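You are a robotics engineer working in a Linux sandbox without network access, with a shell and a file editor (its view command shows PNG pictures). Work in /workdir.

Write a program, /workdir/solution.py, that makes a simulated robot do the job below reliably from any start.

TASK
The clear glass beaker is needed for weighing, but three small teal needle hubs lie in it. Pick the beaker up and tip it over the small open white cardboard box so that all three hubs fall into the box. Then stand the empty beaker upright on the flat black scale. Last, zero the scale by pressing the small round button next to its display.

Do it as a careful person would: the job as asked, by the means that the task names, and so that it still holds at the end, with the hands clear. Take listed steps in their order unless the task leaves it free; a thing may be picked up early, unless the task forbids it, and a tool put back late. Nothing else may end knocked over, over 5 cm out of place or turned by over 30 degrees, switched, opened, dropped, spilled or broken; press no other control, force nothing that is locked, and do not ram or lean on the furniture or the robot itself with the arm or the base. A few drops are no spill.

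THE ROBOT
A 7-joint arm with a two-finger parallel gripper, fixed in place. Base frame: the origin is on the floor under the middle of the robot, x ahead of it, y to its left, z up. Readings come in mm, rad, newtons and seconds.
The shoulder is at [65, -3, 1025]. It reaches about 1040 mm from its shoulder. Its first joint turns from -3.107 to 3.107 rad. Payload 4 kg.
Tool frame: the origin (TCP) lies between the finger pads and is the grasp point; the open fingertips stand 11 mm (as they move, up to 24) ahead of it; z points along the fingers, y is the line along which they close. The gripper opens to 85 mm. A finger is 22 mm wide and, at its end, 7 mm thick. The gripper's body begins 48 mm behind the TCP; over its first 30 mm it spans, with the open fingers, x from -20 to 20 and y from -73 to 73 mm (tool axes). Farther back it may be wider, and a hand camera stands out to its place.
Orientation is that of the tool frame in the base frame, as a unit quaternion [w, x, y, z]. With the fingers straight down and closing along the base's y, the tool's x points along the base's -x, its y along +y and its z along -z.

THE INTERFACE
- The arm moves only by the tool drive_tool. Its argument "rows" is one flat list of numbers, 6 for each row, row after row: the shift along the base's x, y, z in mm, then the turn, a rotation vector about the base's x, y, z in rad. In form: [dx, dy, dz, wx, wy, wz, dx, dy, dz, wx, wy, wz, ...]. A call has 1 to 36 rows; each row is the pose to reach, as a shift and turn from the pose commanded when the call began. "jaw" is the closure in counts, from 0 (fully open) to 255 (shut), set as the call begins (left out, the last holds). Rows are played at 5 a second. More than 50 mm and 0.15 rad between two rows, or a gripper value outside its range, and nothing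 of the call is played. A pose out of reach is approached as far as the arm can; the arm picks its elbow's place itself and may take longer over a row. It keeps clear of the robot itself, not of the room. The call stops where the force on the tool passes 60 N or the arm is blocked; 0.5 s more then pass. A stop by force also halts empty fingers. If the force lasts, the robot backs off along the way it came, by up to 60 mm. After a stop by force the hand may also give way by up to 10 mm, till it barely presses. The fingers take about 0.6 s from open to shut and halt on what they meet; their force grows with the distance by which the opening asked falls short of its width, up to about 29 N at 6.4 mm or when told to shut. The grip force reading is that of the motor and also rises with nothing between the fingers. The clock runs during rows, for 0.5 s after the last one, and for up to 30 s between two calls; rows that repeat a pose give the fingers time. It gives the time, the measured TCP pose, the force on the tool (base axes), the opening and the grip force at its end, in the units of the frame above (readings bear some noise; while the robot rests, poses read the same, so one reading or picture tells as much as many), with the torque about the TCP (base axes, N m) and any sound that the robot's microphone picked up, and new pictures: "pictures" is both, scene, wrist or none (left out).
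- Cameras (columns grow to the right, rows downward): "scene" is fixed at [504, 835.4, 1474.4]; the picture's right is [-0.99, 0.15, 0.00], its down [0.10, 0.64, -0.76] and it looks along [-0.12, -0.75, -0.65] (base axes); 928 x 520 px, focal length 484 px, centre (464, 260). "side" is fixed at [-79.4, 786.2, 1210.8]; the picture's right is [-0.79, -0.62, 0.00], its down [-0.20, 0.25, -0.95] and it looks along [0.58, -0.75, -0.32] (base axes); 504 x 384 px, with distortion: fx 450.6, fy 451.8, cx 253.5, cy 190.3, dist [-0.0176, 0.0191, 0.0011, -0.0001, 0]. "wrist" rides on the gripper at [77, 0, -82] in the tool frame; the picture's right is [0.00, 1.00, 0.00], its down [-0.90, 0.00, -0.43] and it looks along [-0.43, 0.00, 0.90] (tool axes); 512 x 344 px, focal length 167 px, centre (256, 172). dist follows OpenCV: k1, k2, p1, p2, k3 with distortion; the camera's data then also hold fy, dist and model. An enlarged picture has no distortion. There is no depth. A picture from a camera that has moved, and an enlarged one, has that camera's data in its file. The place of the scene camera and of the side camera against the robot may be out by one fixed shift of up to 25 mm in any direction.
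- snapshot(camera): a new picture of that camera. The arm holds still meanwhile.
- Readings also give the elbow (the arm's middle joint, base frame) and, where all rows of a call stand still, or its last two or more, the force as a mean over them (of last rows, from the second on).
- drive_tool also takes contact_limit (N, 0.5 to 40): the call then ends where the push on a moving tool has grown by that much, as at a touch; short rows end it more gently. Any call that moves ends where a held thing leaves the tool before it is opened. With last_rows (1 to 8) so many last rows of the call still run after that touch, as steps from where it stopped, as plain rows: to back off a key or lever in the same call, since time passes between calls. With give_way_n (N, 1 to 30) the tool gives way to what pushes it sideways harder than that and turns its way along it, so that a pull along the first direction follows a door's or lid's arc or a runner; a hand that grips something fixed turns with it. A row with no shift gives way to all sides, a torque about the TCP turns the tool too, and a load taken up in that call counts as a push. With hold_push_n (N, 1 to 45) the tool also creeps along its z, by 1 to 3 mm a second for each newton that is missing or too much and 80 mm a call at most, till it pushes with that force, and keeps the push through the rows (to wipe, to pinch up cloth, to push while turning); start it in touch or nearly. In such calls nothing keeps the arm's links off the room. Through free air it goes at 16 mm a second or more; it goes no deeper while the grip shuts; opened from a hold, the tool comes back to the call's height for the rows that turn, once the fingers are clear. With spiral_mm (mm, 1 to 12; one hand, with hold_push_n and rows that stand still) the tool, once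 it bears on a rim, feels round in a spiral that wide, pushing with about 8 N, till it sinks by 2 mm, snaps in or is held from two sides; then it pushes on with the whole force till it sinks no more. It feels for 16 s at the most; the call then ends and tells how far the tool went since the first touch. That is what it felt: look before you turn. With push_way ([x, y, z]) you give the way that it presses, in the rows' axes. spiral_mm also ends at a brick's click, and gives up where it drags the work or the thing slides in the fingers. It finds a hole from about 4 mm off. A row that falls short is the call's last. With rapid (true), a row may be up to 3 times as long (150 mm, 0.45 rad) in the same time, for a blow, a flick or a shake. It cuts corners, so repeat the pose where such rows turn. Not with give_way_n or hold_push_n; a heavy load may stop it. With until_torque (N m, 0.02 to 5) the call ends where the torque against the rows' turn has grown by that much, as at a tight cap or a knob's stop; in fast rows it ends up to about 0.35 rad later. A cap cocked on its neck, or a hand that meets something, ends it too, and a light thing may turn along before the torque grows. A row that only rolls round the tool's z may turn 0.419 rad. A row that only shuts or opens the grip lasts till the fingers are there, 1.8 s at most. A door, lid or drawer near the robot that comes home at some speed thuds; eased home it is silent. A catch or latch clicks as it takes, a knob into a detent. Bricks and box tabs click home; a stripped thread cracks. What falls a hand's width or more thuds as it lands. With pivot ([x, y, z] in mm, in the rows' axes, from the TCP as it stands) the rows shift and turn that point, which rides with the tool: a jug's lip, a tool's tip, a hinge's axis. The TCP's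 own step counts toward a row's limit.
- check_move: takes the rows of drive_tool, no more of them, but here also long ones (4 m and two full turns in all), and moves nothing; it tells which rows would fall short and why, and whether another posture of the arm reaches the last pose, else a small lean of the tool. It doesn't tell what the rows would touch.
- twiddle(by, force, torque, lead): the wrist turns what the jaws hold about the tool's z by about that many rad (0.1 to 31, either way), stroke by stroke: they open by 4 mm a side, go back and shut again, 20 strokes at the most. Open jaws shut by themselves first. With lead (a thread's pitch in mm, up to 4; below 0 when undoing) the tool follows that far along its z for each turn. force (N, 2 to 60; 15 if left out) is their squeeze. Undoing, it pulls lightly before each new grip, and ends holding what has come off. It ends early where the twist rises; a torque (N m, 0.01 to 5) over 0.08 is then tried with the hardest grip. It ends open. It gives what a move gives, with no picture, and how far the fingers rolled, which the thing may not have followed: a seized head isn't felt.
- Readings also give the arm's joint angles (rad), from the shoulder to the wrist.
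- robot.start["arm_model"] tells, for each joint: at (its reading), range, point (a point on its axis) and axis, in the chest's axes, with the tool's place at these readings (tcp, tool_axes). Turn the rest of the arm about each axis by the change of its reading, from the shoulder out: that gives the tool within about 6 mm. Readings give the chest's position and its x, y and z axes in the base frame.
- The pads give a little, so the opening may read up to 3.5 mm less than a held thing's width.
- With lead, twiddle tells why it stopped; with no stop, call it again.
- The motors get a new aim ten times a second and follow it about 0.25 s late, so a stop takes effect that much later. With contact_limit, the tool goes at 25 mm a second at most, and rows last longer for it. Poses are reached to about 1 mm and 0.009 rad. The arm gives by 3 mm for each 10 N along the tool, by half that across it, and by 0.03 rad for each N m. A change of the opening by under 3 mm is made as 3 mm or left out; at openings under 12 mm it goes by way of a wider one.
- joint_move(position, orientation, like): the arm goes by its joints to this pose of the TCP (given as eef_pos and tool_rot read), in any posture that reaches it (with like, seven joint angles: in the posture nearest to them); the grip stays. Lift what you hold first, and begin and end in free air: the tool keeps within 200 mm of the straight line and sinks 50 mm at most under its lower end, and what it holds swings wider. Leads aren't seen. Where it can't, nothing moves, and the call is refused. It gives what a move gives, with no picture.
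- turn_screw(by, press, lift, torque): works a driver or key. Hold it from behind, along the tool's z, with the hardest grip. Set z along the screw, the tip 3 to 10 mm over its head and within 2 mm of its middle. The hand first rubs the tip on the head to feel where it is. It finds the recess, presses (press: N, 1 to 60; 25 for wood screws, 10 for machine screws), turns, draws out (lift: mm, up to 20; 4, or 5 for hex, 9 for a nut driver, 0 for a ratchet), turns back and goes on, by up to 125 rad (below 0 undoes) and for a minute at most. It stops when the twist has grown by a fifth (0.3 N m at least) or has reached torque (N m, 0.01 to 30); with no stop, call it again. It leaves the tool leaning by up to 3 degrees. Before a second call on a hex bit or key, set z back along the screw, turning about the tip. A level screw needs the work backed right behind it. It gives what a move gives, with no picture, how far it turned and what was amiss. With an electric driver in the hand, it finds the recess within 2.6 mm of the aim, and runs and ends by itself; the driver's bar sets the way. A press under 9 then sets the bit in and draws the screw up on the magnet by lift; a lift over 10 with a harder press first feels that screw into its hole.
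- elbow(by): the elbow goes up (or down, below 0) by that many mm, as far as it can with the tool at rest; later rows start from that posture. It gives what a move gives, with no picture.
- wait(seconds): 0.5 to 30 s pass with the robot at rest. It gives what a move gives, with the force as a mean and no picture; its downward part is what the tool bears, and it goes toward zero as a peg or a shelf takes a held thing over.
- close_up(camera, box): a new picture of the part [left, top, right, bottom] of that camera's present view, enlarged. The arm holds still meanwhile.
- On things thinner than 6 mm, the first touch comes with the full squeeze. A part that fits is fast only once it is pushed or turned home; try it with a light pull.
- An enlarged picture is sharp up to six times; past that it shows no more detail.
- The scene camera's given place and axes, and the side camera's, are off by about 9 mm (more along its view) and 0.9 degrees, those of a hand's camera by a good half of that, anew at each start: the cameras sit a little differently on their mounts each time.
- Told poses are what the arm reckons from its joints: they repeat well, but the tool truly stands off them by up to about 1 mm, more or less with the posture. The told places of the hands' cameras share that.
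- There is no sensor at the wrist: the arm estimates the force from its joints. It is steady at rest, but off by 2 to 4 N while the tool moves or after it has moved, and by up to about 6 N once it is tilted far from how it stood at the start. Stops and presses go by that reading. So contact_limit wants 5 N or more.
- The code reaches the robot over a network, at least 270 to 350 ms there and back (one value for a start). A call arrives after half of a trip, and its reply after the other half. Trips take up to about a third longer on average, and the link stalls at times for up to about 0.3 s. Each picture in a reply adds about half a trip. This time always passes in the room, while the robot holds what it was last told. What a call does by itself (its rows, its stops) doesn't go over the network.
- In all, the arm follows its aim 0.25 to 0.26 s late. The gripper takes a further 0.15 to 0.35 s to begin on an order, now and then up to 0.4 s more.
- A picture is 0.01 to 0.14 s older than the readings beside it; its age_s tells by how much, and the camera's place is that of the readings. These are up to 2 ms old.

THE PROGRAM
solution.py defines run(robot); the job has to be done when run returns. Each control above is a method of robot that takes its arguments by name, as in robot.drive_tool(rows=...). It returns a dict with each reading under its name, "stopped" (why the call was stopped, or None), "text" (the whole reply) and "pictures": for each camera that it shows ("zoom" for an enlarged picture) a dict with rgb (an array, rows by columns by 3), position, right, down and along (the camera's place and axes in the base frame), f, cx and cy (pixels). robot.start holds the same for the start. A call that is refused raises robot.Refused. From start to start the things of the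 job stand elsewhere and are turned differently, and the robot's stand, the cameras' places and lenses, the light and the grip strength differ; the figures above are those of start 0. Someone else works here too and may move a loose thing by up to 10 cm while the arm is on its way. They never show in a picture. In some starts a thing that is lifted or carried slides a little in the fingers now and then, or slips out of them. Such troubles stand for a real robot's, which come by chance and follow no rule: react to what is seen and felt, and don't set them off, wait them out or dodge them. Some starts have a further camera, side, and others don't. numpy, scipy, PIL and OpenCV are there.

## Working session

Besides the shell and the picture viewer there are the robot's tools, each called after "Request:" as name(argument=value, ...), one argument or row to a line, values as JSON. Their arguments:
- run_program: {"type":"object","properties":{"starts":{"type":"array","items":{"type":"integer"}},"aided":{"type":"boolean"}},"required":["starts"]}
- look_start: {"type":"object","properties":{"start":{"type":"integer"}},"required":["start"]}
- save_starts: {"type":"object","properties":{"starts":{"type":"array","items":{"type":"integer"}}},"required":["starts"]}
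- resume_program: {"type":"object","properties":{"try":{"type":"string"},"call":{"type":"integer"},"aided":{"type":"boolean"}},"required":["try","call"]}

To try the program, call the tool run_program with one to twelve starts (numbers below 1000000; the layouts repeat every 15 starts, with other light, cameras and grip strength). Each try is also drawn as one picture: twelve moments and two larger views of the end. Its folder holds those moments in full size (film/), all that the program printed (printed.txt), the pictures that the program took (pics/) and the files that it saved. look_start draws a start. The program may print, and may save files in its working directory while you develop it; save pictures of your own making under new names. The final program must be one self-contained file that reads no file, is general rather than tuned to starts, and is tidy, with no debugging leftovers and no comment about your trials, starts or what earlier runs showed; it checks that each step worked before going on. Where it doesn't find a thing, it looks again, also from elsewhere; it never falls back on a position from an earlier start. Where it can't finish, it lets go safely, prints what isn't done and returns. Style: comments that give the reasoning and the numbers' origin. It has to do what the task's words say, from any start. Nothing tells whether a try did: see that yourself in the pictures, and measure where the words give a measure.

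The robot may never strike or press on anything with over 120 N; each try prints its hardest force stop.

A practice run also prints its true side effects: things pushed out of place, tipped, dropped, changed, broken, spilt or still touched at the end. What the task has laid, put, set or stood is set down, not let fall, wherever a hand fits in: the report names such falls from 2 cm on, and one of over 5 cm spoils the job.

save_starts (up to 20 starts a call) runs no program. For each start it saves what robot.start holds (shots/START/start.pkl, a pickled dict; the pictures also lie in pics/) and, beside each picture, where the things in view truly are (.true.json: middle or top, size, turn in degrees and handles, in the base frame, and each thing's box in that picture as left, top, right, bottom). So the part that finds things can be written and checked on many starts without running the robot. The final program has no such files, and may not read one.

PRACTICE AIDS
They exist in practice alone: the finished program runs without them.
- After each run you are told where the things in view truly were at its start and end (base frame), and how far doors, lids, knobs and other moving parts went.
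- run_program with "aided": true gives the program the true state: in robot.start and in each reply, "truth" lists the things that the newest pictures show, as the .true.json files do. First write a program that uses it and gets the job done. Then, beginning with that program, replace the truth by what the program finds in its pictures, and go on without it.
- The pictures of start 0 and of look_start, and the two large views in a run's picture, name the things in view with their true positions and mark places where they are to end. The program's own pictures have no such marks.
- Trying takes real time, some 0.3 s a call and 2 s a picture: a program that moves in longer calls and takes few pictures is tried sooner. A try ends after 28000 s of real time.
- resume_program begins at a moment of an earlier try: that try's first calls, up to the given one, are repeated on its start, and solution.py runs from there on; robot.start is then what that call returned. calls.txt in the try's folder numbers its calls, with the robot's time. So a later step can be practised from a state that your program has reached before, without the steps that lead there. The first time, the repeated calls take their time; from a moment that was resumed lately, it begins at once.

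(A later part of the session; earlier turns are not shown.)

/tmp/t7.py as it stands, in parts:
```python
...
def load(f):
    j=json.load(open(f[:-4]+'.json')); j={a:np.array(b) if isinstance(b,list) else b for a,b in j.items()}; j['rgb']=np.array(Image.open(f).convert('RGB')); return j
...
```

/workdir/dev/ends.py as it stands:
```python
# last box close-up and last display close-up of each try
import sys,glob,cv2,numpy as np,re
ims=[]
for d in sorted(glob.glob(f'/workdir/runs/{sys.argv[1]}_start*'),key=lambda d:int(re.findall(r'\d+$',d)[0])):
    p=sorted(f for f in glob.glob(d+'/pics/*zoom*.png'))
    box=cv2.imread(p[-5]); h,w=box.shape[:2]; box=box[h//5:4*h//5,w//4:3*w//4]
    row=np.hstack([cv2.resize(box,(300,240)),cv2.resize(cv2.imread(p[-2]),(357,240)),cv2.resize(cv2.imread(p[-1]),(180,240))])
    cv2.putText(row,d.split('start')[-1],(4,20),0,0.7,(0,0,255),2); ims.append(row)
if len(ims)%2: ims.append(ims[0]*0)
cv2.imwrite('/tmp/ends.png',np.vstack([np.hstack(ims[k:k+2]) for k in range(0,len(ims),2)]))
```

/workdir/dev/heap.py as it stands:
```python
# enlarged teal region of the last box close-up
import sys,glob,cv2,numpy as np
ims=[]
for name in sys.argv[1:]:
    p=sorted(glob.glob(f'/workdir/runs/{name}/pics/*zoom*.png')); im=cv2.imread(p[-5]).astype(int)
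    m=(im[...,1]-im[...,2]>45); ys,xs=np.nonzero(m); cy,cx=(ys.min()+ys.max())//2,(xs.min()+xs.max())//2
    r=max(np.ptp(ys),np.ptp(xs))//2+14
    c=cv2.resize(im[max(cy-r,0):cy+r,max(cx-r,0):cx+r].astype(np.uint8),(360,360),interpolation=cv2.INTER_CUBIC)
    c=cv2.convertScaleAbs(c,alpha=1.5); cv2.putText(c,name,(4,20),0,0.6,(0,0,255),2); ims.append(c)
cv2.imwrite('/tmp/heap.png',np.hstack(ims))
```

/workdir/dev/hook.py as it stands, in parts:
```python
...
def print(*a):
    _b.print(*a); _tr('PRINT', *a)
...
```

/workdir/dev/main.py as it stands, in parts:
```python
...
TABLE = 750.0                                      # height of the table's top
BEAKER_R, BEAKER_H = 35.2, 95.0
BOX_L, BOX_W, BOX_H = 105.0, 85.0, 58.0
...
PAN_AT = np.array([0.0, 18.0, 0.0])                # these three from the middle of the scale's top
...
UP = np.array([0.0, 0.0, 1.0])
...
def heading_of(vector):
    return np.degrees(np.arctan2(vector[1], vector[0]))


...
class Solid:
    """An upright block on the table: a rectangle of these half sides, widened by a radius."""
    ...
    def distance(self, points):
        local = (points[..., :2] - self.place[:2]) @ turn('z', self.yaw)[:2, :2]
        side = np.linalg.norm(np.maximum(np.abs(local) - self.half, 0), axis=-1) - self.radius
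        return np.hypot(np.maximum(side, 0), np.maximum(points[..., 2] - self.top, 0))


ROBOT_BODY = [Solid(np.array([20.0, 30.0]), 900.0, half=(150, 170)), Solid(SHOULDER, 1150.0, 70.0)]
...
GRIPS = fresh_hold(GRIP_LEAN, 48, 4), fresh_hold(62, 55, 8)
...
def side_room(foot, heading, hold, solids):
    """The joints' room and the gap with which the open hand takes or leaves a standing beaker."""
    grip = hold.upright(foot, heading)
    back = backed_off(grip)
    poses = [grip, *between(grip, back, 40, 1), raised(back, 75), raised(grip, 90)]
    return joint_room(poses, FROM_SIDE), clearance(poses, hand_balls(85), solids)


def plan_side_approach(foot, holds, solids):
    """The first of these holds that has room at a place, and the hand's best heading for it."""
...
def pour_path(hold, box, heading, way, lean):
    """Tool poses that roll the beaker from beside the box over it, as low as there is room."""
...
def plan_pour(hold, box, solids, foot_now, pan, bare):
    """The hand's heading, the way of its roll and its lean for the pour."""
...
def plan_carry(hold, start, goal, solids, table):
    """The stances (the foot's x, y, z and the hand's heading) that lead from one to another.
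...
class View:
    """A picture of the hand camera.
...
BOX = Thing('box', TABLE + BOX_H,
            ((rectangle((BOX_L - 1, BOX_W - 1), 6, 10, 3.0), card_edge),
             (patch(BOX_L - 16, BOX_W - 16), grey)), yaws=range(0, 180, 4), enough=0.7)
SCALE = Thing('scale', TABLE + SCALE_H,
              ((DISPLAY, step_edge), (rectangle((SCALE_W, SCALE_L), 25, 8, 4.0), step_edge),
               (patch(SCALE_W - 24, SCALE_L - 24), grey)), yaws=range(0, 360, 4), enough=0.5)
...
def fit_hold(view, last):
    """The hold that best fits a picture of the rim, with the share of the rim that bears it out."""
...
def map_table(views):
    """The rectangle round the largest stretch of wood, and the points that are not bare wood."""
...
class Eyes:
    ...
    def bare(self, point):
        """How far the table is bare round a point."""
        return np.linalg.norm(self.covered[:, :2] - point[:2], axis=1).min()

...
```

View /tmp/heap.png

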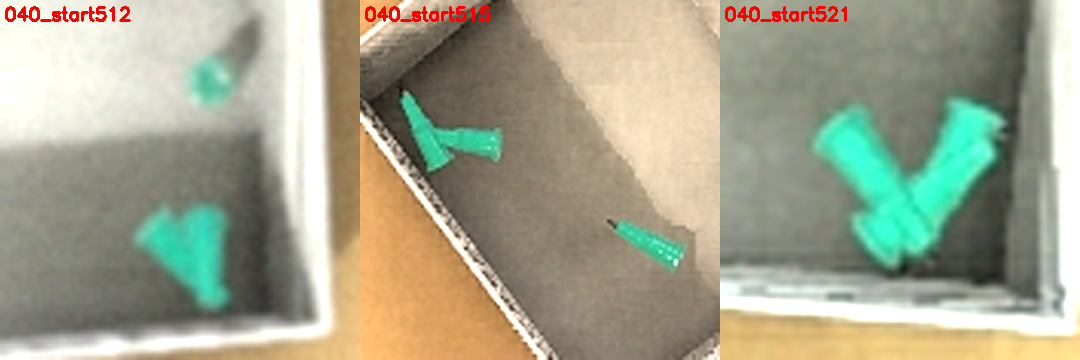

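Request:
run_program(
  starts=[522,523,524,1530,1531,1532,1533,1534,1535,1536,1537,1538],
)

```text
start 522: the program ran to its end; ended at 202 s after 85 calls; force stops 0; side effects: none; picture: runs/041_start522/film.png
truly, at the start (base frame, mm): lab beaker middle [473.0, -168.0, 797.0], turned -97.0 degrees; needle box middle [629.0, -138.0, 779.0], turned -171.0 degrees; kitchen scale pan top [465.0, 378.0, 768.0], turned 0.0 degrees; kitchen scale tare button middle [520.0, 274.0, 769.0], slid to -0.0 (shut 0.0, open 2.0); alcohol bottle cap middle [550.0, 200.0, 893.0], turned 10.0 degrees
truly, at the end (base frame, mm): lab beaker middle [465.0, 382.0, 815.0], turned -16.0 degrees; needle box middle [629.0, -138.0, 779.0], turned -171.0 degrees; kitchen scale pan top [465.0, 378.0, 768.0], turned 0.0 degrees; kitchen scale tare button middle [520.0, 274.0, 769.0], slid to -0.0 (shut 0.0, open 2.0); alcohol bottle cap middle [550.0, 200.0, 893.0], turned 10.0 degrees; alcohol bottle middle [550.0, 200.0, 824.0], turned 10.0 degrees; kitchen scale middle [465.0, 360.0, 759.0], turned 0.0 degrees; sharps bin flap middle [686.0, 278.0, 898.0], turned to 150.0 degrees (shut 0.0, open 150.0); sharps bin middle [700.0, 240.0, 817.0], turned 20.0 degrees
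truly, parts that move: kitchen scale tare button slides from 0 (shut) to 2 (open) mm: -0 at the start, -0 to 1.5 on the way, -0 at the end; sharps bin flap turns from 0 (shut) to 150 (open) degrees: 150 at the start, 150 to 150 on the way, 150 at the end
Done: empty the beaker
Done: get all three hubs into the box
Done: stand the beaker on the scale
Done: zero the scale

start 523: the program ran to its end; ended at 203 s after 83 calls; force stops 0; side effects: none; picture: runs/041_start523/film.png
truly, at the start (base frame, mm): lab beaker middle [483.0, -138.0, 797.0], turned 170.0 degrees; needle box middle [688.0, -156.0, 779.0], turned 92.0 degrees; kitchen scale pan top [465.0, 378.0, 768.0], turned 0.0 degrees; kitchen scale tare button middle [520.0, 274.0, 769.0], slid to -0.0 (shut 0.0, open 2.0); alcohol bottle cap middle [550.0, 200.0, 893.0], turned 10.0 degrees; alcohol bottle middle [550.0, 200.0, 824.0], turned 10.0 degrees
truly, at the end (base frame, mm): lab beaker middle [468.0, 381.0, 815.0], turned -113.0 degrees; needle box middle [688.0, -156.0, 779.0], turned 92.0 degrees; kitchen scale pan top [465.0, 378.0, 768.0], turned 0.0 degrees; kitchen scale tare button middle [520.0, 274.0, 769.0], slid to -0.0 (shut 0.0, open 2.0); alcohol bottle cap middle [550.0, 200.0, 893.0], turned 10.0 degrees; alcohol bottle middle [550.0, 200.0, 824.0], turned 10.0 degrees; kitchen scale middle [465.0, 360.0, 759.0], turned 0.0 degrees; sharps bin flap middle [686.0, 278.0, 898.0], turned to 150.0 degrees (shut 0.0, open 150.0); sharps bin middle [700.0, 240.0, 817.0], turned 20.0 degrees
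truly, parts that move: kitchen scale tare button slides from 0 (shut) to 2 (open) mm: -0 at the start, -0 to 1.3 on the way, -0 at the end; sharps bin flap turns from 0 (shut) to 150 (open) degrees: 150 at the start, 150 to 150 on the way, 150 at the end
Done: empty the beaker
Done: get all three hubs into the box
Done: stand the beaker on the scale
Done: zero the scale

start 524: the program ran to its end; ended at 336 s after 135 calls; force stops 0; side effects: none; picture: runs/041_start524/film.png
truly, at the start (base frame, mm): lab beaker middle [683.0, 78.0, 797.0], turned 122.0 degrees; needle box middle [543.0, -43.0, 779.0], turned -102.0 degrees; kitchen scale pan top [465.0, 428.0, 768.0], turned 0.0 degrees; kitchen scale tare button middle [520.0, 324.0, 769.0], slid to -0.0 (shut 0.0, open 2.0)
truly, at the end (base frame, mm): lab beaker middle [468.0, 431.0, 815.0], turned 147.0 degrees; needle box middle [543.0, -43.0, 779.0], turned -102.0 degrees; kitchen scale pan top [465.0, 428.0, 768.0], turned 0.0 degrees; kitchen scale tare button middle [520.0, 324.0, 769.0], slid to -0.0 (shut 0.0, open 2.0); alcohol bottle cap middle [550.0, 250.0, 893.0], turned 10.0 degrees; alcohol bottle middle [550.0, 250.0, 824.0], turned 10.0 degrees; kitchen scale middle [465.0, 410.0, 759.0], turned 0.0 degrees; sharps bin flap middle [686.0, 328.0, 898.0], turned to 150.0 degrees (shut 0.0, open 150.0); sharps bin middle [700.0, 290.0, 817.0], turned 20.0 degrees
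truly, parts that move: kitchen scale tare button slides from 0 (shut) to 2 (open) mm: -0 at the start, -0 to 0.8 on the way, -0 at the end; sharps bin flap turns from 0 (shut) to 150 (open) degrees: 150 at the start, 150 to 150 on the way, 150 at the end
Setback: the beaker has slid too far in the fingers.
Done: empty the beaker
Done: get all three hubs into the box
Done: stand the beaker on the scale
Done: zero the scale

start 1530: the program ran to its end; ended at 209 s after 86 calls; force stops 0; side effects: none; picture: runs/041_start1530/film.png
truly, at the start (base frame, mm): lab beaker middle [414.0, -79.0, 797.0], turned -170.0 degrees; needle box middle [636.0, -83.0, 779.0], turned -76.0 degrees; kitchen scale pan top [465.0, 428.0, 768.0], turned 0.0 degrees; kitchen scale tare button middle [520.0, 324.0, 769.0], slid to -0.0 (shut 0.0, open 2.0); alcohol bottle cap middle [550.0, 250.0, 893.0], turned 10.0 degrees; alcohol bottle middle [550.0, 250.0, 824.0], turned 10.0 degrees; sharps bin flap middle [686.0, 328.0, 898.0], turned to 150.0 degrees (shut 0.0, open 150.0); sharps bin middle [700.0, 290.0, 817.0], turned 20.0 degrees
truly, at the end (base frame, mm): lab beaker middle [467.0, 426.0, 815.0], turned -89.0 degrees; needle box middle [636.0, -83.0, 779.0], turned -76.0 degrees; kitchen scale pan top [465.0, 428.0, 768.0], turned 0.0 degrees; kitchen scale tare button middle [520.0, 324.0, 769.0], slid to -0.0 (shut 0.0, open 2.0); alcohol bottle cap middle [550.0, 250.0, 893.0], turned 10.0 degrees; alcohol bottle middle [550.0, 250.0, 824.0], turned 10.0 degrees; kitchen scale middle [465.0, 410.0, 759.0], turned 0.0 degrees; sharps bin flap middle [686.0, 328.0, 898.0], turned to 150.0 degrees (shut 0.0, open 150.0); sharps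 bin middle [700.0, 290.0, 817.0], turned 20.0 degrees
truly, parts that move: kitchen scale tare button slides from 0 (shut) to 2 (open) mm: -0 at the start, -0 to 0.5 on the way, -0 at the end; sharps bin flap turns from 0 (shut) to 150 (open) degrees: 150 at the start, 150 to 150 on the way, 150 at the end
Done: empty the beaker
Done: get all three hubs into the box
Done: stand the beaker on the scale
Done: zero the scale

start 1531: the program ran to its end; ended at 208 s after 86 calls; force stops 0; side effects: none; picture: runs/041_start1531/film.png
truly, at the start (base frame, mm): lab beaker middle [412.0, 48.0, 797.0], turned -7.0 degrees; needle box middle [622.0, -101.0, 779.0], turned 100.0 degrees; kitchen scale pan top [465.0, 428.0, 768.0], turned 0.0 degrees; kitchen scale tare button middle [520.0, 324.0, 769.0], slid to -0.0 (shut 0.0, open 2.0); alcohol bottle cap middle [550.0, 250.0, 893.0], turned 10.0 degrees; alcohol bottle middle [550.0, 250.0, 824.0], turned 10.0 degrees; sharps bin flap middle [686.0, 328.0, 898.0], turned to 150.0 degrees (shut 0.0, open 150.0)
truly, at the end (base frame, mm): lab beaker middle [467.0, 425.0, 815.0], turned 62.0 degrees; needle box middle [622.0, -101.0, 779.0], turned 100.0 degrees; kitchen scale pan top [465.0, 428.0, 768.0], turned 0.0 degrees; kitchen scale tare button middle [520.0, 324.0, 769.0], slid to -0.0 (shut 0.0, open 2.0); alcohol bottle cap middle [550.0, 250.0, 893.0], turned 10.0 degrees; alcohol bottle middle [550.0, 250.0, 824.0], turned 10.0 degrees; kitchen scale middle [465.0, 410.0, 759.0], turned 0.0 degrees; sharps bin flap middle [686.0, 328.0, 898.0], turned to 150.0 degrees (shut 0.0, open 150.0); sharps bin middle [700.0, 290.0, 817.0], turned 20.0 degrees
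truly, parts that move: kitchen scale tare button slides from 0 (shut) to 2 (open) mm: -0 at the start, -0 to 1.1 on the way, -0 at the end; sharps bin flap turns from 0 (shut) to 150 (open) degrees: 150 at the start, 150 to 150 on the way, 150 at the end
Done: empty the beaker
Done: get all three hubs into the box
Done: stand the beaker on the scale
Done: zero the scale

start 1532: the program ran to its end; ended at 203 s after 83 calls; force stops 0; side effects: none; picture: runs/041_start1532/film.png
truly, at the start (base frame, mm): lab beaker middle [534.0, -81.0, 797.0], turned -120.0 degrees; needle box middle [789.0, -5.0, 779.0], turned -85.0 degrees; kitchen scale pan top [515.0, 428.0, 768.0], turned 0.0 degrees; kitchen scale tare button middle [570.0, 324.0, 769.0], slid to -0.0 (shut 0.0, open 2.0); alcohol bottle cap middle [600.0, 250.0, 893.0], turned 10.0 degrees; alcohol bottle middle [600.0, 250.0, 824.0], turned 10.0 degrees; sharps bin flap middle [736.0, 328.0, 898.0], turned to 150.0 degrees (shut 0.0, open 150.0)
truly, at the end (base frame, mm): lab beaker middle [517.0, 427.0, 815.0], turned -49.0 degrees; needle box middle [789.0, -5.0, 779.0], turned -85.0 degrees; kitchen scale pan top [515.0, 428.0, 768.0], turned 0.0 degrees; kitchen scale tare button middle [570.0, 324.0, 769.0], slid to -0.0 (shut 0.0, open 2.0); alcohol bottle cap middle [600.0, 250.0, 893.0], turned 10.0 degrees; alcohol bottle middle [600.0, 250.0, 824.0], turned 10.0 degrees; kitchen scale middle [515.0, 410.0, 759.0], turned 0.0 degrees; sharps bin flap middle [736.0, 328.0, 898.0], turned to 150.0 degrees (shut 0.0, open 150.0); sharps bin middle [750.0, 290.0, 817.0], turned 20.0 degrees
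truly, parts that move: kitchen scale tare button slides from 0 (shut) to 2 (open) mm: -0 at the start, -0 to 0.8 on the way, -0 at the end; sharps bin flap turns from 0 (shut) to 150 (open) degrees: 150 at the start, 150 to 150 on the way, 150 at the end
Done: empty the beaker
Done: get all three hubs into the box
Done: stand the beaker on the scale
Done: zero the scale

start 1533: the program ran to its end; ended at 208 s after 85 calls; force stops 0; side effects: none; picture: runs/041_start1533/film.png
truly, at the start (base frame, mm): lab beaker middle [577.0, -69.0, 797.0], turned -69.0 degrees; needle box middle [547.0, 64.0, 779.0], turned -120.0 degrees; kitchen scale pan top [465.0, 428.0, 768.0], turned 0.0 degrees; kitchen scale tare button middle [520.0, 324.0, 769.0], slid to -0.0 (shut 0.0, open 2.0)
truly, at the end (base frame, mm): lab beaker middle [469.0, 429.0, 815.0], turned -100.0 degrees; needle box middle [547.0, 64.0, 779.0], turned -120.0 degrees; kitchen scale pan top [465.0, 428.0, 768.0], turned 0.0 degrees; kitchen scale tare button middle [520.0, 324.0, 769.0], slid to -0.0 (shut 0.0, open 2.0); alcohol bottle cap middle [550.0, 250.0, 893.0], turned 10.0 degrees; alcohol bottle middle [550.0, 250.0, 824.0], turned 10.0 degrees; kitchen scale middle [465.0, 410.0, 759.0], turned 0.0 degrees; sharps bin flap middle [686.0, 328.0, 898.0], turned to 150.0 degrees (shut 0.0, open 150.0); sharps bin middle [700.0, 290.0, 817.0], turned 20.0 degrees
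truly, parts that move: kitchen scale tare button slides from 0 (shut) to 2 (open) mm: -0 at the start, -0 to 1.2 on the way, -0 at the end; sharps bin flap turns from 0 (shut) to 150 (open) degrees: 150 at the start, 150 to 150 on the way, 150 at the end
Done: empty the beaker
Done: get all three hubs into the box
Done: stand the beaker on the scale
Done: zero the scale

start 1534: the program ran to its end; ended at 213 s after 86 calls; force stops 0; side effects: none; picture: runs/041_start1534/film.png
truly, at the start (base frame, mm): lab beaker middle [413.0, 3.0, 797.0], turned 76.0 degrees; needle box middle [733.0, -52.0, 779.0], turned -86.0 degrees; kitchen scale pan top [415.0, 428.0, 768.0], turned 0.0 degrees; kitchen scale tare button middle [470.0, 324.0, 769.0], slid to -0.0 (shut 0.0, open 2.0); alcohol bottle cap middle [500.0, 250.0, 893.0], turned 10.0 degrees
truly, at the end (base frame, mm): lab beaker middle [418.0, 426.0, 815.0], turned 150.0 degrees; needle box middle [733.0, -52.0, 779.0], turned -86.0 degrees; kitchen scale pan top [415.0, 428.0, 768.0], turned 0.0 degrees; kitchen scale tare button middle [470.0, 324.0, 769.0], slid to -0.0 (shut 0.0, open 2.0); alcohol bottle cap middle [500.0, 250.0, 893.0], turned 10.0 degrees; alcohol bottle middle [500.0, 250.0, 824.0], turned 10.0 degrees; kitchen scale middle [415.0, 410.0, 759.0], turned 0.0 degrees; sharps bin flap middle [636.0, 328.0, 898.0], turned to 150.0 degrees (shut 0.0, open 150.0); sharps bin middle [650.0, 290.0, 817.0], turned 20.0 degrees
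truly, parts that move: kitchen scale tare button slides from 0 (shut) to 2 (open) mm: -0 at the start, -0 to 1.4 on the way, -0 at the end; sharps bin flap turns from 0 (shut) to 150 (open) degrees: 150 at the start, 150 to 150 on the way, 150 at the end
Done: empty the beaker
Done: get all three hubs into the box
Done: stand the beaker on the scale
Done: zero the scale

start 1535: the program ran to its end; ended at 203 s after 84 calls; force stops 0; side effects: none; picture: runs/041_start1535/film.png
truly, at the start (base frame, mm): lab beaker middle [600.0, 65.0, 797.0], turned 86.0 degrees; needle box middle [723.0, 42.0, 779.0], turned 41.0 degrees; kitchen scale pan top [515.0, 428.0, 768.0], turned 0.0 degrees; kitchen scale tare button middle [570.0, 324.0, 769.0], slid to -0.0 (shut 0.0, open 2.0); alcohol bottle cap middle [600.0, 250.0, 893.0], turned 10.0 degrees; alcohol bottle middle [600.0, 250.0, 824.0], turned 10.0 degrees
truly, at the end (base frame, mm): lab beaker middle [517.0, 425.0, 815.0], turned 134.0 degrees; needle box middle [723.0, 42.0, 779.0], turned 41.0 degrees; kitchen scale pan top [515.0, 428.0, 768.0], turned 0.0 degrees; kitchen scale tare button middle [570.0, 324.0, 769.0], slid to -0.0 (shut 0.0, open 2.0); alcohol bottle cap middle [600.0, 250.0, 893.0], turned 10.0 degrees; alcohol bottle middle [600.0, 250.0, 824.0], turned 10.0 degrees; kitchen scale middle [515.0, 410.0, 759.0], turned 0.0 degrees; sharps bin flap middle [736.0, 328.0, 898.0], turned to 150.0 degrees (shut 0.0, open 150.0); sharps bin middle [750.0, 290.0, 817.0], turned 20.0 degrees
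truly, parts that move: kitchen scale tare button slides from 0 (shut) to 2 (open) mm: -0 at the start, -0 to 1.4 on the way, -0 at the end; sharps bin flap turns from 0 (shut) to 150 (open) degrees: 150 at the start, 150 to 150 on the way, 150 at the end
Done: empty the beaker
Done: get all three hubs into the box
Done: stand the beaker on the scale
Done: zero the scale

start 1536: the program ran to its end; ended at 216 s after 87 calls; force stops 0; side effects: none; picture: runs/041_start1536/film.png
truly, at the start (base frame, mm): lab beaker middle [498.0, -2.0, 797.0], turned 29.0 degrees; needle box middle [831.0, -11.0, 779.0], turned 151.0 degrees; kitchen scale pan top [465.0, 478.0, 768.0], turned 0.0 degrees
truly, at the end (base frame, mm): lab beaker middle [465.0, 476.0, 815.0], turned 79.0 degrees; needle box middle [831.0, -11.0, 779.0], turned 151.0 degrees; kitchen scale pan top [465.0, 478.0, 768.0], turned 0.0 degrees; kitchen scale tare button middle [520.0, 374.0, 769.0], slid to -0.0 (shut 0.0, open 2.0); alcohol bottle cap middle [550.0, 300.0, 893.0], turned 10.0 degrees; alcohol bottle middle [550.0, 300.0, 824.0], turned 10.0 degrees; kitchen scale middle [465.0, 460.0, 759.0], turned 0.0 degrees; sharps bin flap middle [686.0, 378.0, 898.0], turned to 150.0 degrees (shut 0.0, open 150.0); sharps bin middle [700.0, 340.0, 817.0], turned 20.0 degrees
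truly, parts that move: sharps bin flap turns from 0 (shut) to 150 (open) degrees: 150 at the start, 150 to 150 on the way, 150 at the end; kitchen scale tare button slides from 0 (shut) to 2 (open) mm: -0 at the start, -0 to 0.8 on the way, -0 at the end
Done: empty the beaker
Done: get all three hubs into the box
Done: stand the beaker on the scale
Done: zero the scale

start 1537: the program ran to its end; ended at 321 s after 126 calls; force stops 0; side effects: none; picture: runs/041_start1537/film.png
truly, at the start (base frame, mm): lab beaker middle [485.0, -144.0, 797.0], turned 151.0 degrees; needle box middle [665.0, -63.0, 779.0], turned 162.0 degrees; kitchen scale pan top [465.0, 378.0, 768.0], turned 0.0 degrees; kitchen scale tare button middle [520.0, 274.0, 769.0], slid to -0.0 (shut 0.0, open 2.0); alcohol bottle cap middle [550.0, 200.0, 893.0], turned 10.0 degrees
truly, at the end (base frame, mm): lab beaker middle [468.0, 381.0, 815.0], turned -120.0 degrees; needle box middle [665.0, -63.0, 779.0], turned 163.0 degrees; kitchen scale pan top [465.0, 378.0, 768.0], turned 0.0 degrees; kitchen scale tare button middle [520.0, 274.0, 769.0], slid to -0.0 (shut 0.0, open 2.0); alcohol bottle cap middle [550.0, 200.0, 893.0], turned 10.0 degrees; alcohol bottle middle [550.0, 200.0, 824.0], turned 10.0 degrees; kitchen scale middle [465.0, 360.0, 759.0], turned 0.0 degrees; sharps bin flap middle [686.0, 278.0, 898.0], turned to 150.0 degrees (shut 0.0, open 150.0); sharps bin middle [700.0, 240.0, 817.0], turned 20.0 degrees
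truly, parts that move: kitchen scale tare button slides from 0 (shut) to 2 (open) mm: -0 at the start, -0 to 1 on the way, -0 at the end; sharps bin flap turns from 0 (shut) to 150 (open) degrees: 150 at the start, 150 to 150 on the way, 150 at the end
Setback: the beaker has slid too far in the fingers.
The beaker could not be brought back: a move ended early: stopped in row 4: the held thing left the tool; the commanded pose is now the measured one.
Done: empty the beaker
Done: get all three hubs into the box
Done: stand the beaker on the scale
Done: zero the scale

start 1538: the program ran to its end; ended at 196 s after 81 calls; force stops 0; side effects: none; picture: runs/041_start1538/film.png
truly, at the start (base frame, mm): lab beaker middle [541.0, 70.0, 797.0], turned -127.0 degrees; needle box middle [572.0, -84.0, 779.0], turned -160.0 degrees; kitchen scale pan top [415.0, 428.0, 768.0], turned 0.0 degrees; kitchen scale tare button middle [470.0, 324.0, 769.0], slid to -0.0 (shut 0.0, open 2.0); alcohol bottle cap middle [500.0, 250.0, 893.0], turned 10.0 degrees; alcohol bottle middle [500.0, 250.0, 824.0], turned 10.0 degrees; sharps bin flap middle [636.0, 328.0, 898.0], turned to 150.0 degrees (shut 0.0, open 150.0); kitchen scale middle [415.0, 410.0, 759.0], turned 0.0 degrees; sharps bin middle [650.0, 290.0, 817.0], turned 20.0 degrees
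truly, at the end (base frame, mm): lab beaker middle [415.0, 431.0, 815.0], turned -80.0 degrees; needle box middle [572.0, -84.0, 779.0], turned -160.0 degrees; kitchen scale pan top [415.0, 428.0, 768.0], turned 0.0 degrees; kitchen scale tare button middle [470.0, 324.0, 769.0], slid to -0.0 (shut 0.0, open 2.0); alcohol bottle cap middle [500.0, 250.0, 893.0], turned 10.0 degrees; alcohol bottle middle [500.0, 250.0, 824.0], turned 10.0 degrees; kitchen scale middle [415.0, 410.0, 759.0], turned 0.0 degrees; sharps bin flap middle [636.0, 328.0, 898.0], turned to 150.0 degrees (shut 0.0, open 150.0); sharps bin middle [650.0, 290.0, 817.0], turned 20.0 degrees
truly, parts that move: kitchen scale tare button slides from 0 (shut) to 2 (open) mm: -0 at the start, -0 to 1.5 on the way, -0 at the end; sharps bin flap turns from 0 (shut) to 150 (open) degrees: 150 at the start, 150 to 150 on the way, 150 at the end
Done: empty the beaker
Done: get all three hubs into the box
Done: stand the beaker on the scale
Done: zero the scale
```

```bash
cd /workdir; python3 dev/ends.py 041; ls runs/041_start1537 | head; sed -n 28,60p runs/041_start1537/calls.txt | cut -c1-220
```

```text
calls.txt
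film
film.png
pics
printed.txt
solution.py
28 89.8 s close_up
29 92.5 s drive_tool
30 92.9 s close_up
31 94.7 s drive_tool
32 96.1 s elbow
33 96.5 s close_up
34 104.1 s drive_tool
35 104.5 s close_up
36 106.9 s drive_tool
37 110.2 s drive_tool
38 112.2 s drive_tool
39 114.2 s drive_tool
40 117.5 s drive_tool
41 123.3 s joint_move
42 123.7 s close_up
43 124.2 s close_up
44 128.9 s joint_move
45 129.2 s close_up
46 129.7 s close_up
47 138.4 s joint_move
48 138.7 s close_up
49 139.2 s close_up
50 150.3 s joint_move
51 150.6 s close_up
52 154.9 s joint_move
53 155.2 s close_up
54 166.3 s joint_move
55 166.6 s close_up
56 174.7 s joint_move
57 175.1 s close_up
58 186.0 s joint_move
59 186.3 s close_up
60 192.4 s joint_move
```

View /tmp/ends.png

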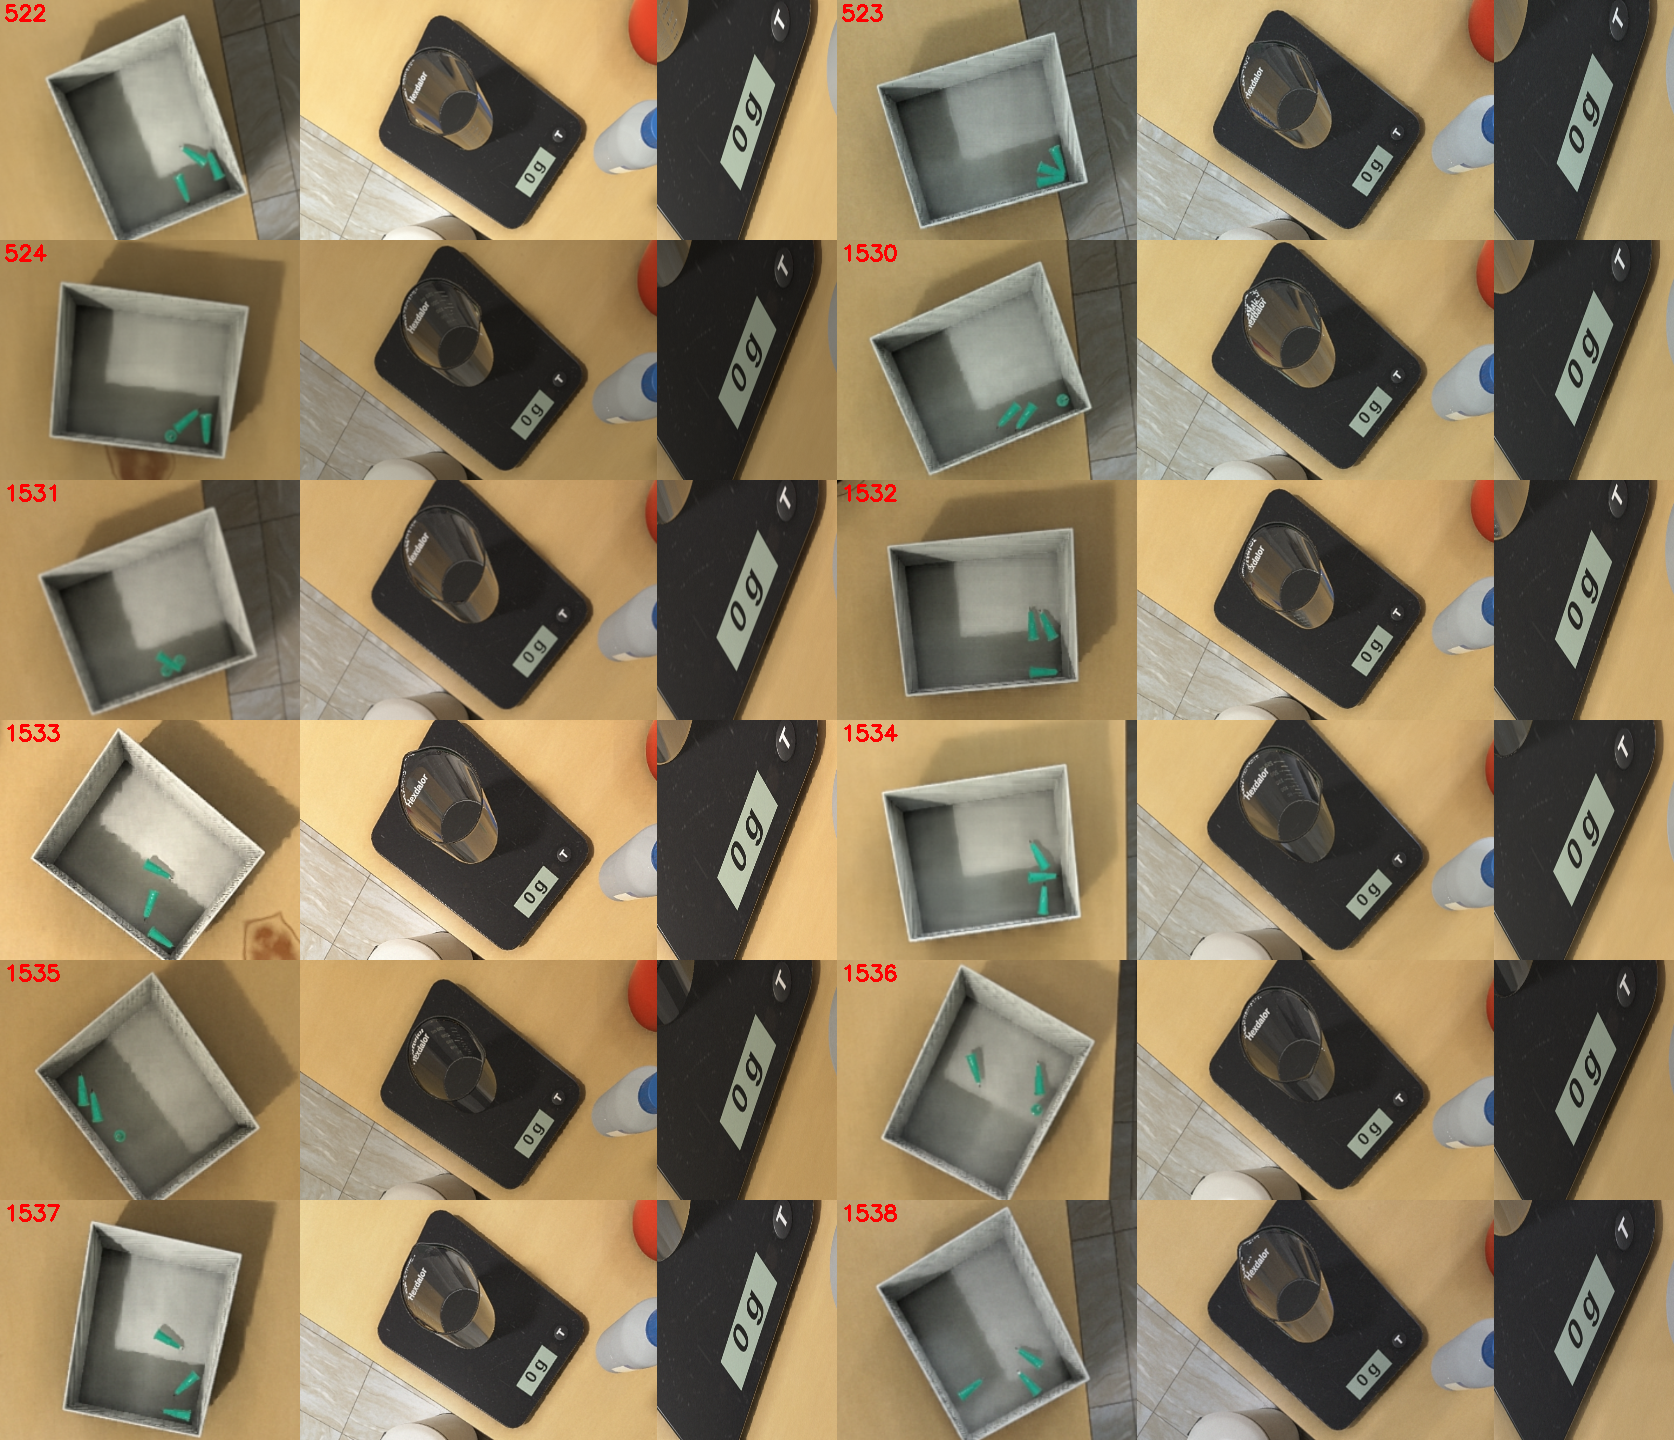

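```bash
cd /workdir; python3 dev/heap.py 041_start1531 041_start523; ls runs/041_start1537/pics | grep png | sed -n 12,24p; python3 - <<'P'
import cv2,glob,numpy as np,json
p=sorted(glob.glob('/workdir/runs/041_start1537/pics/*zoom*.png'))
sel=p[14:18]
ims=[]
for f in sel:
    im=cv2.resize(cv2.imread(f),(400,270)); cv2.putText(im,f.split('/')[-1],(4,20),0,0.6,(0,0,255),2); ims.append(im)
    j=json.load(open(f[:-4]+'.json')); print(f.split('/')[-1], {k:np.round(v,2).tolist() for k,v in j.items() if k in('position','along')})
h=cv2.imread('/tmp/heap.png'); h=cv2.resize(h,(540,270))
cv2.imwrite('/tmp/m.png',np.vstack([np.hstack(ims),np.hstack([h,np.zeros((270,1060,3),np.uint8)])]))
P
```

```text
020_zoom.png
023_zoom.png
026_zoom.png
032_zoom.png
034_zoom.png
037_zoom.png
039_zoom.png
043_zoom.png
046_zoom.png
055_zoom.png
057_zoom.png
059_zoom.png
060_zoom.png
039_zoom.png {'position': [461.4, -91.9, 899.6], 'along': [0.26, -0.65, -0.72]}
043_zoom.png {'position': [462.2, -93.1, 934.0], 'along': [0.25, -0.65, -0.72]}
046_zoom.png {'position': [506.0, 27.2, 934.1], 'along': [0.6, -0.35, -0.72]}
055_zoom.png {'position': [345.6, 199.8, 1190.6], 'along': [0.16, 0.0, -0.99]}
```

View /tmp/m.png

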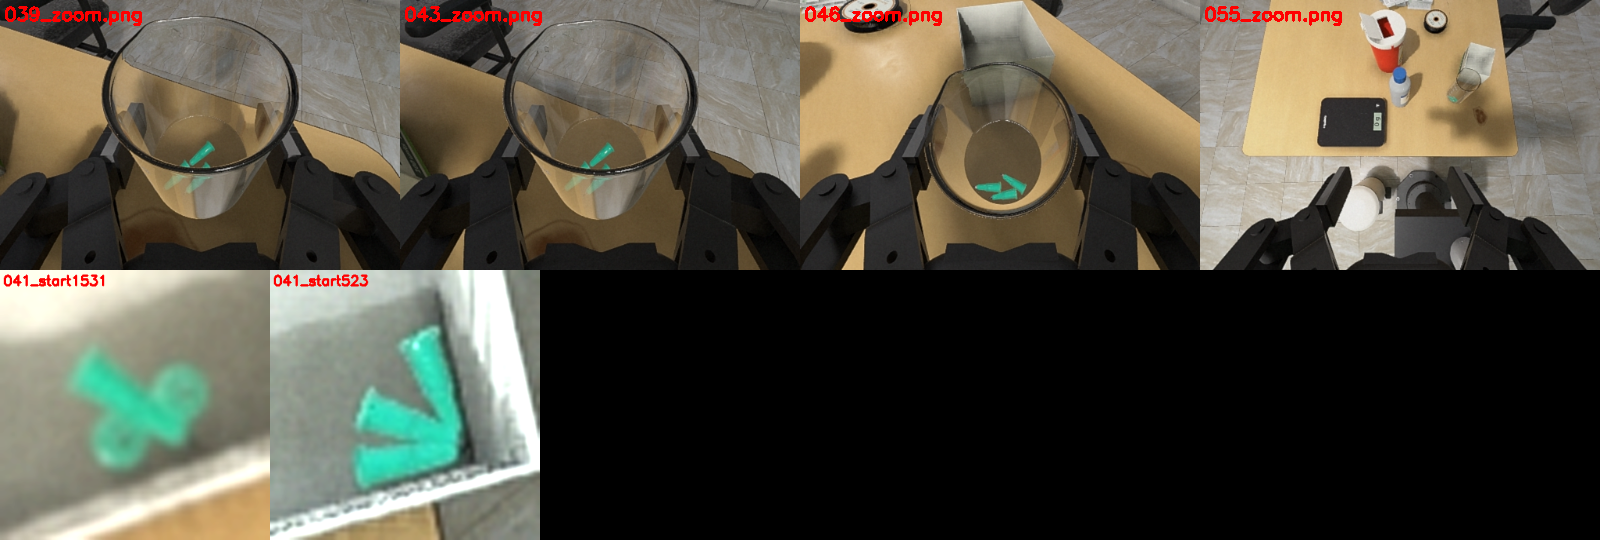

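```bash
cd /workdir; cat > /tmp/q1.py <<'P'
import sys; sys.path.insert(0,'/workdir/dev')
import importlib.util, json, cv2, numpy as np
spec=importlib.util.spec_from_file_location('m','/workdir/dev/main.py'); m=importlib.util.module_from_spec(spec); sys.modules['m']=m; spec.loader.exec_module(m)
np.set_printoptions(suppress=True,precision=1)
def pic(f):
    j=json.load(open(f[:-4]+'.json')); d={k:(np.array(v) if isinstance(v,list) else v) for k,v in j.items()}; d['rgb']=cv2.imread(f)[...,::-1]; return d
D='/workdir/runs/041_start1537/pics/'
print(json.load(open(D+'046_zoom.json')).keys())
hold=m.GRIPS[0]
for n in ('039','043','046'):
    v=m.View(pic(D+n+'_zoom.png'),70,np.zeros(3),np.array([5.2,5.0,4.6]),1.0)
    h,s=m.fit_hold(v,hold); print(n,h.rim,round(h.lean,1),round(s,2),'reserve',round(h.reserve,1),'foot',h.foot(v.tool),'heading',round(m.heading_of(v.tool[1][:,2])))
foot=h.foot(v.tool); g=np.append(foot[:2],750); hd=m.heading_of(v.tool[1][:,2])
box=m.Solid(np.array([665,-63.]),808,half=(52.5,42.5),yaw=162)
sol=m.ROBOT_BODY+[box,m.Solid(np.array([550,200.]),870,31),m.Solid(np.array([550,200.]),901,17),m.Solid(np.array([700,240.]),920,75),m.Solid(np.array([465,360.]),768,half=(85,110))]
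print('to box',box.distance(g),'room/gap fresh',m.side_room(g,hd,m.GRIPS[0],sol),'slid',m.side_room(g,hd,h,sol))
print(m.plan_side_approach(g,m.GRIPS,sol))
P
python3 /tmp/q1.py
```

```text
dict_keys(['position', 'right', 'down', 'along', 'f', 'cx', 'cy', 'age_s'])
039 [ 40.3  -0.3 -12.7] 67.6 0.82 reserve 42.1 foot [ 482.  -143.3  746.7] heading -69
043 [ 40.3  -0.3 -12.7] 67.5 0.75 reserve 42.1 foot [ 482.7 -144.6  781. ] heading -69
046 [ 9.3 -0.2 -6.8] 58.5 0.78 reserve 11.5 foot [562.4  -5.2 751.8] heading -30
to box 62.91092470981833 room/gap fresh (np.float64(0.03997760201479705), np.float64(26.0310598409485)) slid (np.float64(0.0724107444817963), np.float64(50.19096854012538))
(Hold(rim=array([ 44.2,   0. , -12.1]), lean=70.0), np.float64(-40.597501111530605))
```

```bash
cat /tmp/p2.py; cd /workdir; python3 /tmp/p2.py 0 | cut -c1-200
```

```text
import sys; sys.path.insert(0,'/workdir/dev')
import pickle,cv2,numpy as np,time
from main import *
np.set_printoptions(suppress=True,precision=0,linewidth=200)
LAY=pickle.load(open('/workdir/dev/layouts.pkl','rb'))
ims=[]
def px(p): u=(np.array(p[:2])-(180,-290))*0.42; return int(u[1]),int(u[0])
for n,l in LAY.items():
    T=l['T']; P=lambda k:np.array(T[k]['centre'],float)
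    views=[View(p,85,l['offset'],l['wood']) for p in l['wide']]
    table,cov=map_table(views); bare=lambda p:np.linalg.norm(cov[:,:2]-p[:2],axis=1).min()
    tall=[Solid(P('sharps bin'),TABLE+170,75),Solid(P('alcohol bottle'),TABLE+120,31),Solid(P('alcohol bottle'),TABLE+151,17)]+ROBOT_BODY
    box=Solid(P('needle box'),BOX.top,half=(BOX_L/2,BOX_W/2),yaw=T['needle box']['yaw'])
    scale=Solid(P('kitchen scale'),SCALE.top,half=(85,110)); H=GRIPS[int(sys.argv[1])]
    foot=np.append(P('lab beaker')[:2],TABLE); pan=P('kitchen scale')+PAN_AT+9*UP
    _,h0=plan_side_approach(foot,[H],tall+[box,scale]); _,h2=plan_side_approach(pan,[H],tall+[box,scale])
    t=time.time(); plan=plan_pour(H,box,tall+[scale],foot,pan,bare); t1=time.time()-t
    path=pour_path(H,box,*plan); s1=np.append(H.foot(path[0]),plan[0])
    t=time.time(); r1=plan_carry(H,np.append(foot+20*UP,h0),s1,tall+[box],table); t2=time.time()-t
    r2=plan_carry(H,s1,np.append(pan+17*UP,h2),tall+[box],table)
    im=np.full((340,370,3),230,np.uint8)
    for c in cov: cv2.circle(im,px(c),2,(150,150,150),-1)
    o=''
    for r,col in ((r1,(0,0,255)),(r2,(255,0,0))):
        poses=[H.upright(s[:3],s[3]) for s in r]
        fine=[q for a,b in zip(poses,poses[1:]) for q in between(a,b,8,0.03)]
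        o+=f' | n {len(r)} zmax {max(s[2] for s in r)-TABLE:.0f} gap {clearance(fine,H.balls(),tall+[box]):.0f} room {joint_room(fine,FROM_SIDE):.2f}'
        for k,s in enumerate(r):
            cv2.circle(im,px(s),2,col,-1)
            if k%3==0 or k==len(r)-1: cv2.line(im,px(s),px(s[:3]-290*level(s[3])),col,1)
    cv2.circle(im,px(s1),15,(0,150,0),1); cv2.circle(im,px(foot),15,(0,0,0),1)
    cv2.putText(im,str(n),(3,20),0,0.7,(0,150,0),2); ims.append(im)
    print(n,f'h {h0:.0f} {plan[0]:.0f}/{plan[1]} {h2:.0f} bare {bare(s1):.0f} pourgap {clearance(path,H.balls(),tall+[scale]):.0f} room {joint_room(path,FROM_SIDE):.2f}',o,f't {t1:.1f} {t2:.1f}')
cv2.imwrite('/tmp/a.png',np.vstack([np.hstack(ims[k:k+5]) for k in (0,5,10)]))
0 h -73 -23/1 17 bare 72 pourgap 34 room 0.29  | n 12 zmax 35 gap 21 room 0.22 | n 20 zmax 35 gap 22 room 0.18 t 0.8 2.5
1 h -52 -40/1 17 bare 70 pourgap 29 room 0.42  | n 13 zmax 35 gap 21 room 0.30 | n 21 zmax 35 gap 25 room 0.18 t 0.7 2.2
2 h -55 15/1 18 bare 84 pourgap 34 room 0.58  | n 10 zmax 35 gap 21 room 0.25 | n 20 zmax 35 gap 29 room 0.13 t 0.7 2.4
3 h 47 52/-1 17 bare 91 pourgap 34 room 0.41  | n 5 zmax 35 gap 22 room 0.66 | n 30 zmax 35 gap 23 room 0.10 t 0.8 2.3
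4 h -60 11/1 15 bare 82 pourgap 34 room 0.40  | n 12 zmax 35 gap 21 room 0.13 | n 23 zmax 35 gap 27 room 0.19 t 0.6 2.3
5 h -28 4/-1 18 bare 69 pourgap 34 room 0.48  | n 9 zmax 35 gap 21 room 0.13 | n 23 zmax 35 gap 21 room 0.11 t 0.7 2.3
6 h -50 14/1 25 bare 47 pourgap 34 room 0.66  | n 13 zmax 35 gap 22 room 0.25 | n 24 zmax 35 gap 26 room 0.21 t 0.7 2.1
7 h -69 -6/1 8 bare 99 pourgap 34 room 0.29  | n 13 zmax 35 gap 21 room 0.11 | n 24 zmax 35 gap 21 room 0.14 t 0.7 2.2
8 h -32 -24/1 15 bare 89 pourgap 34 room 0.10  | n 4 zmax 35 gap 21 room 0.30 | n 20 zmax 35 gap 24 room 0.19 t 0.7 2.2
9 h -55 -19/1 15 bare 84 pourgap 34 room 0.28  | n 11 zmax 35 gap 22 room 0.30 | n 22 zmax 35 gap 27 room 0.19 t 0.7 2.3
10 h -58 -1/1 25 bare 83 pourgap 34 room 0.42  | n 11 zmax 35 gap 21 room 0.22 | n 20 zmax 35 gap 28 room 0.21 t 0.8 2.3
11 h -37 -29/1 8 bare 77 pourgap 34 room 0.30  | n 5 zmax 35 gap 22 room 0.37 | n 21 zmax 35 gap 26 room 0.17 t 0.8 2.5
12 h -72 -29/1 8 bare 90 pourgap 34 room 0.30  | n 12 zmax 35 gap 21 room 0.23 | n 21 zmax 35 gap 26 room 0.17 t 0.8 2.4
13 h -68 -14/1 8 bare 83 pourgap 34 room 0.42  | n 10 zmax 35 gap 21 room 0.20 | n 22 zmax 35 gap 26 room 0.17 t 0.8 2.4
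14 h -18 70/-1 17 bare 71 pourgap 34 room 0.52  | n 10 zmax 35 gap 19 room 0.43 | n 28 zmax 35 gap 20 room 0.15 t 0.5 2.5
```

```bash
cd /workdir; cat > /tmp/q2.py <<'P'
import sys; sys.path.insert(0,'/workdir/dev')
import pickle,cv2,numpy as np,time
from main import *
LAY=pickle.load(open('/workdir/dev/layouts.pkl','rb'))
for n,l in LAY.items():
    T=l['T']; P=lambda k:np.array(T[k]['centre'],float)
    views=[View(p,85,l['offset'],l['wood']) for p in l['wide']]
    table,cov=map_table(views); bare=lambda p:np.linalg.norm(cov[:,:2]-p[:2],axis=1).min()
    tall=[Solid(P('sharps bin'),TABLE+170,75),Solid(P('alcohol bottle'),TABLE+120,31),Solid(P('alcohol bottle'),TABLE+151,17)]+ROBOT_BODY
    box=Solid(P('needle box'),BOX.top,half=(BOX_L/2,BOX_W/2),yaw=T['needle box']['yaw'])
    scale=Solid(P('kitchen scale'),SCALE.top,half=(85,110)); H=GRIPS[0]; S=tall+[box,scale]
    foot=np.append(P('lab beaker')[:2],TABLE); pan=P('kitchen scale')+PAN_AT+9*UP
    _,h0=plan_side_approach(foot,[H],S); _,h2=plan_side_approach(pan,[H],S)
    plan=plan_pour(H,box,tall+[scale],foot,pan,bare)
    path=pour_path(H,box,*plan); s1=np.append(H.foot(path[0]),plan[0])
    r1=plan_carry(H,np.append(foot+35*UP,h0),s1,tall+[box],table)
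    r2=plan_carry(H,s1,np.append(pan+17*UP,h2),tall+[box],table)
    o=''
    for r in (r1,r2):
        first=0
        for last,st in enumerate(r):
            g=np.append(st[:2],TABLE); at=0<scale.distance(g)<BEAKER_R+35
            if last-first==5 or at or st is r[-1]:
                first=last; room,gap=side_room(g,st[3],H,S)
                t=time.time()
                try: plan_side_approach(g,GRIPS,S); ok=''
                except Setback: ok='N'
                dt=time.time()-t
                why=('b' if bare(g)<=50.2 else '')+(f'r{room:.2f}' if room<=0.05 else '')+(f'g{gap:.0f}' if gap<=10 else '')+ok
                o+=' '+(('S' if scale.distance(g)==0 else 's' if at else '')+(why or '+'))
        o+=' |'
    print(n,o,f'{dt:.2f}')
P
python3 /tmp/q2.py
```

```text
0  + + g5 | + + s+ sb Sb Sb | 0.06
1  + + g6 | + + s+ sb Sb Sb | 0.07
2  r0.02 g2 | r-0.11 + s+ sb Sb Sb | 0.06
3  g10 | + + + s+ sb Sbr-0.14g8 Sb | 0.06
4  r0.05g8 r0.02 g2 | + + s+ sb Sb Sb | 0.03
5  r-0.08 g6 | r-0.11 + s+ sb Sb Sb | 0.03
6  + + bg6 | + + + s+ s+ Sb Sbg10 | 0.07
7  + r-0.05 g6 | + + s+ sb Sbr-0.05g8 Sb | 0.06
8  g8 | + + s+ sb Sb Sb | 0.07
9  + + | + + s+ sb Sb Sb | 0.03
10  + + | r0.05g8 + s+ s+ Sb Sbg10 | 0.03
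11  + | + + s+ sb Sb Sb | 0.05
12  + + + | + + s+ sb Sb Sb | 0.07
13  r0.01 + | + + s+ sb Sb Sb | 0.06
14  g3 g9 | g-3 + g10 s+ sb Sb Sb | 0.06
```

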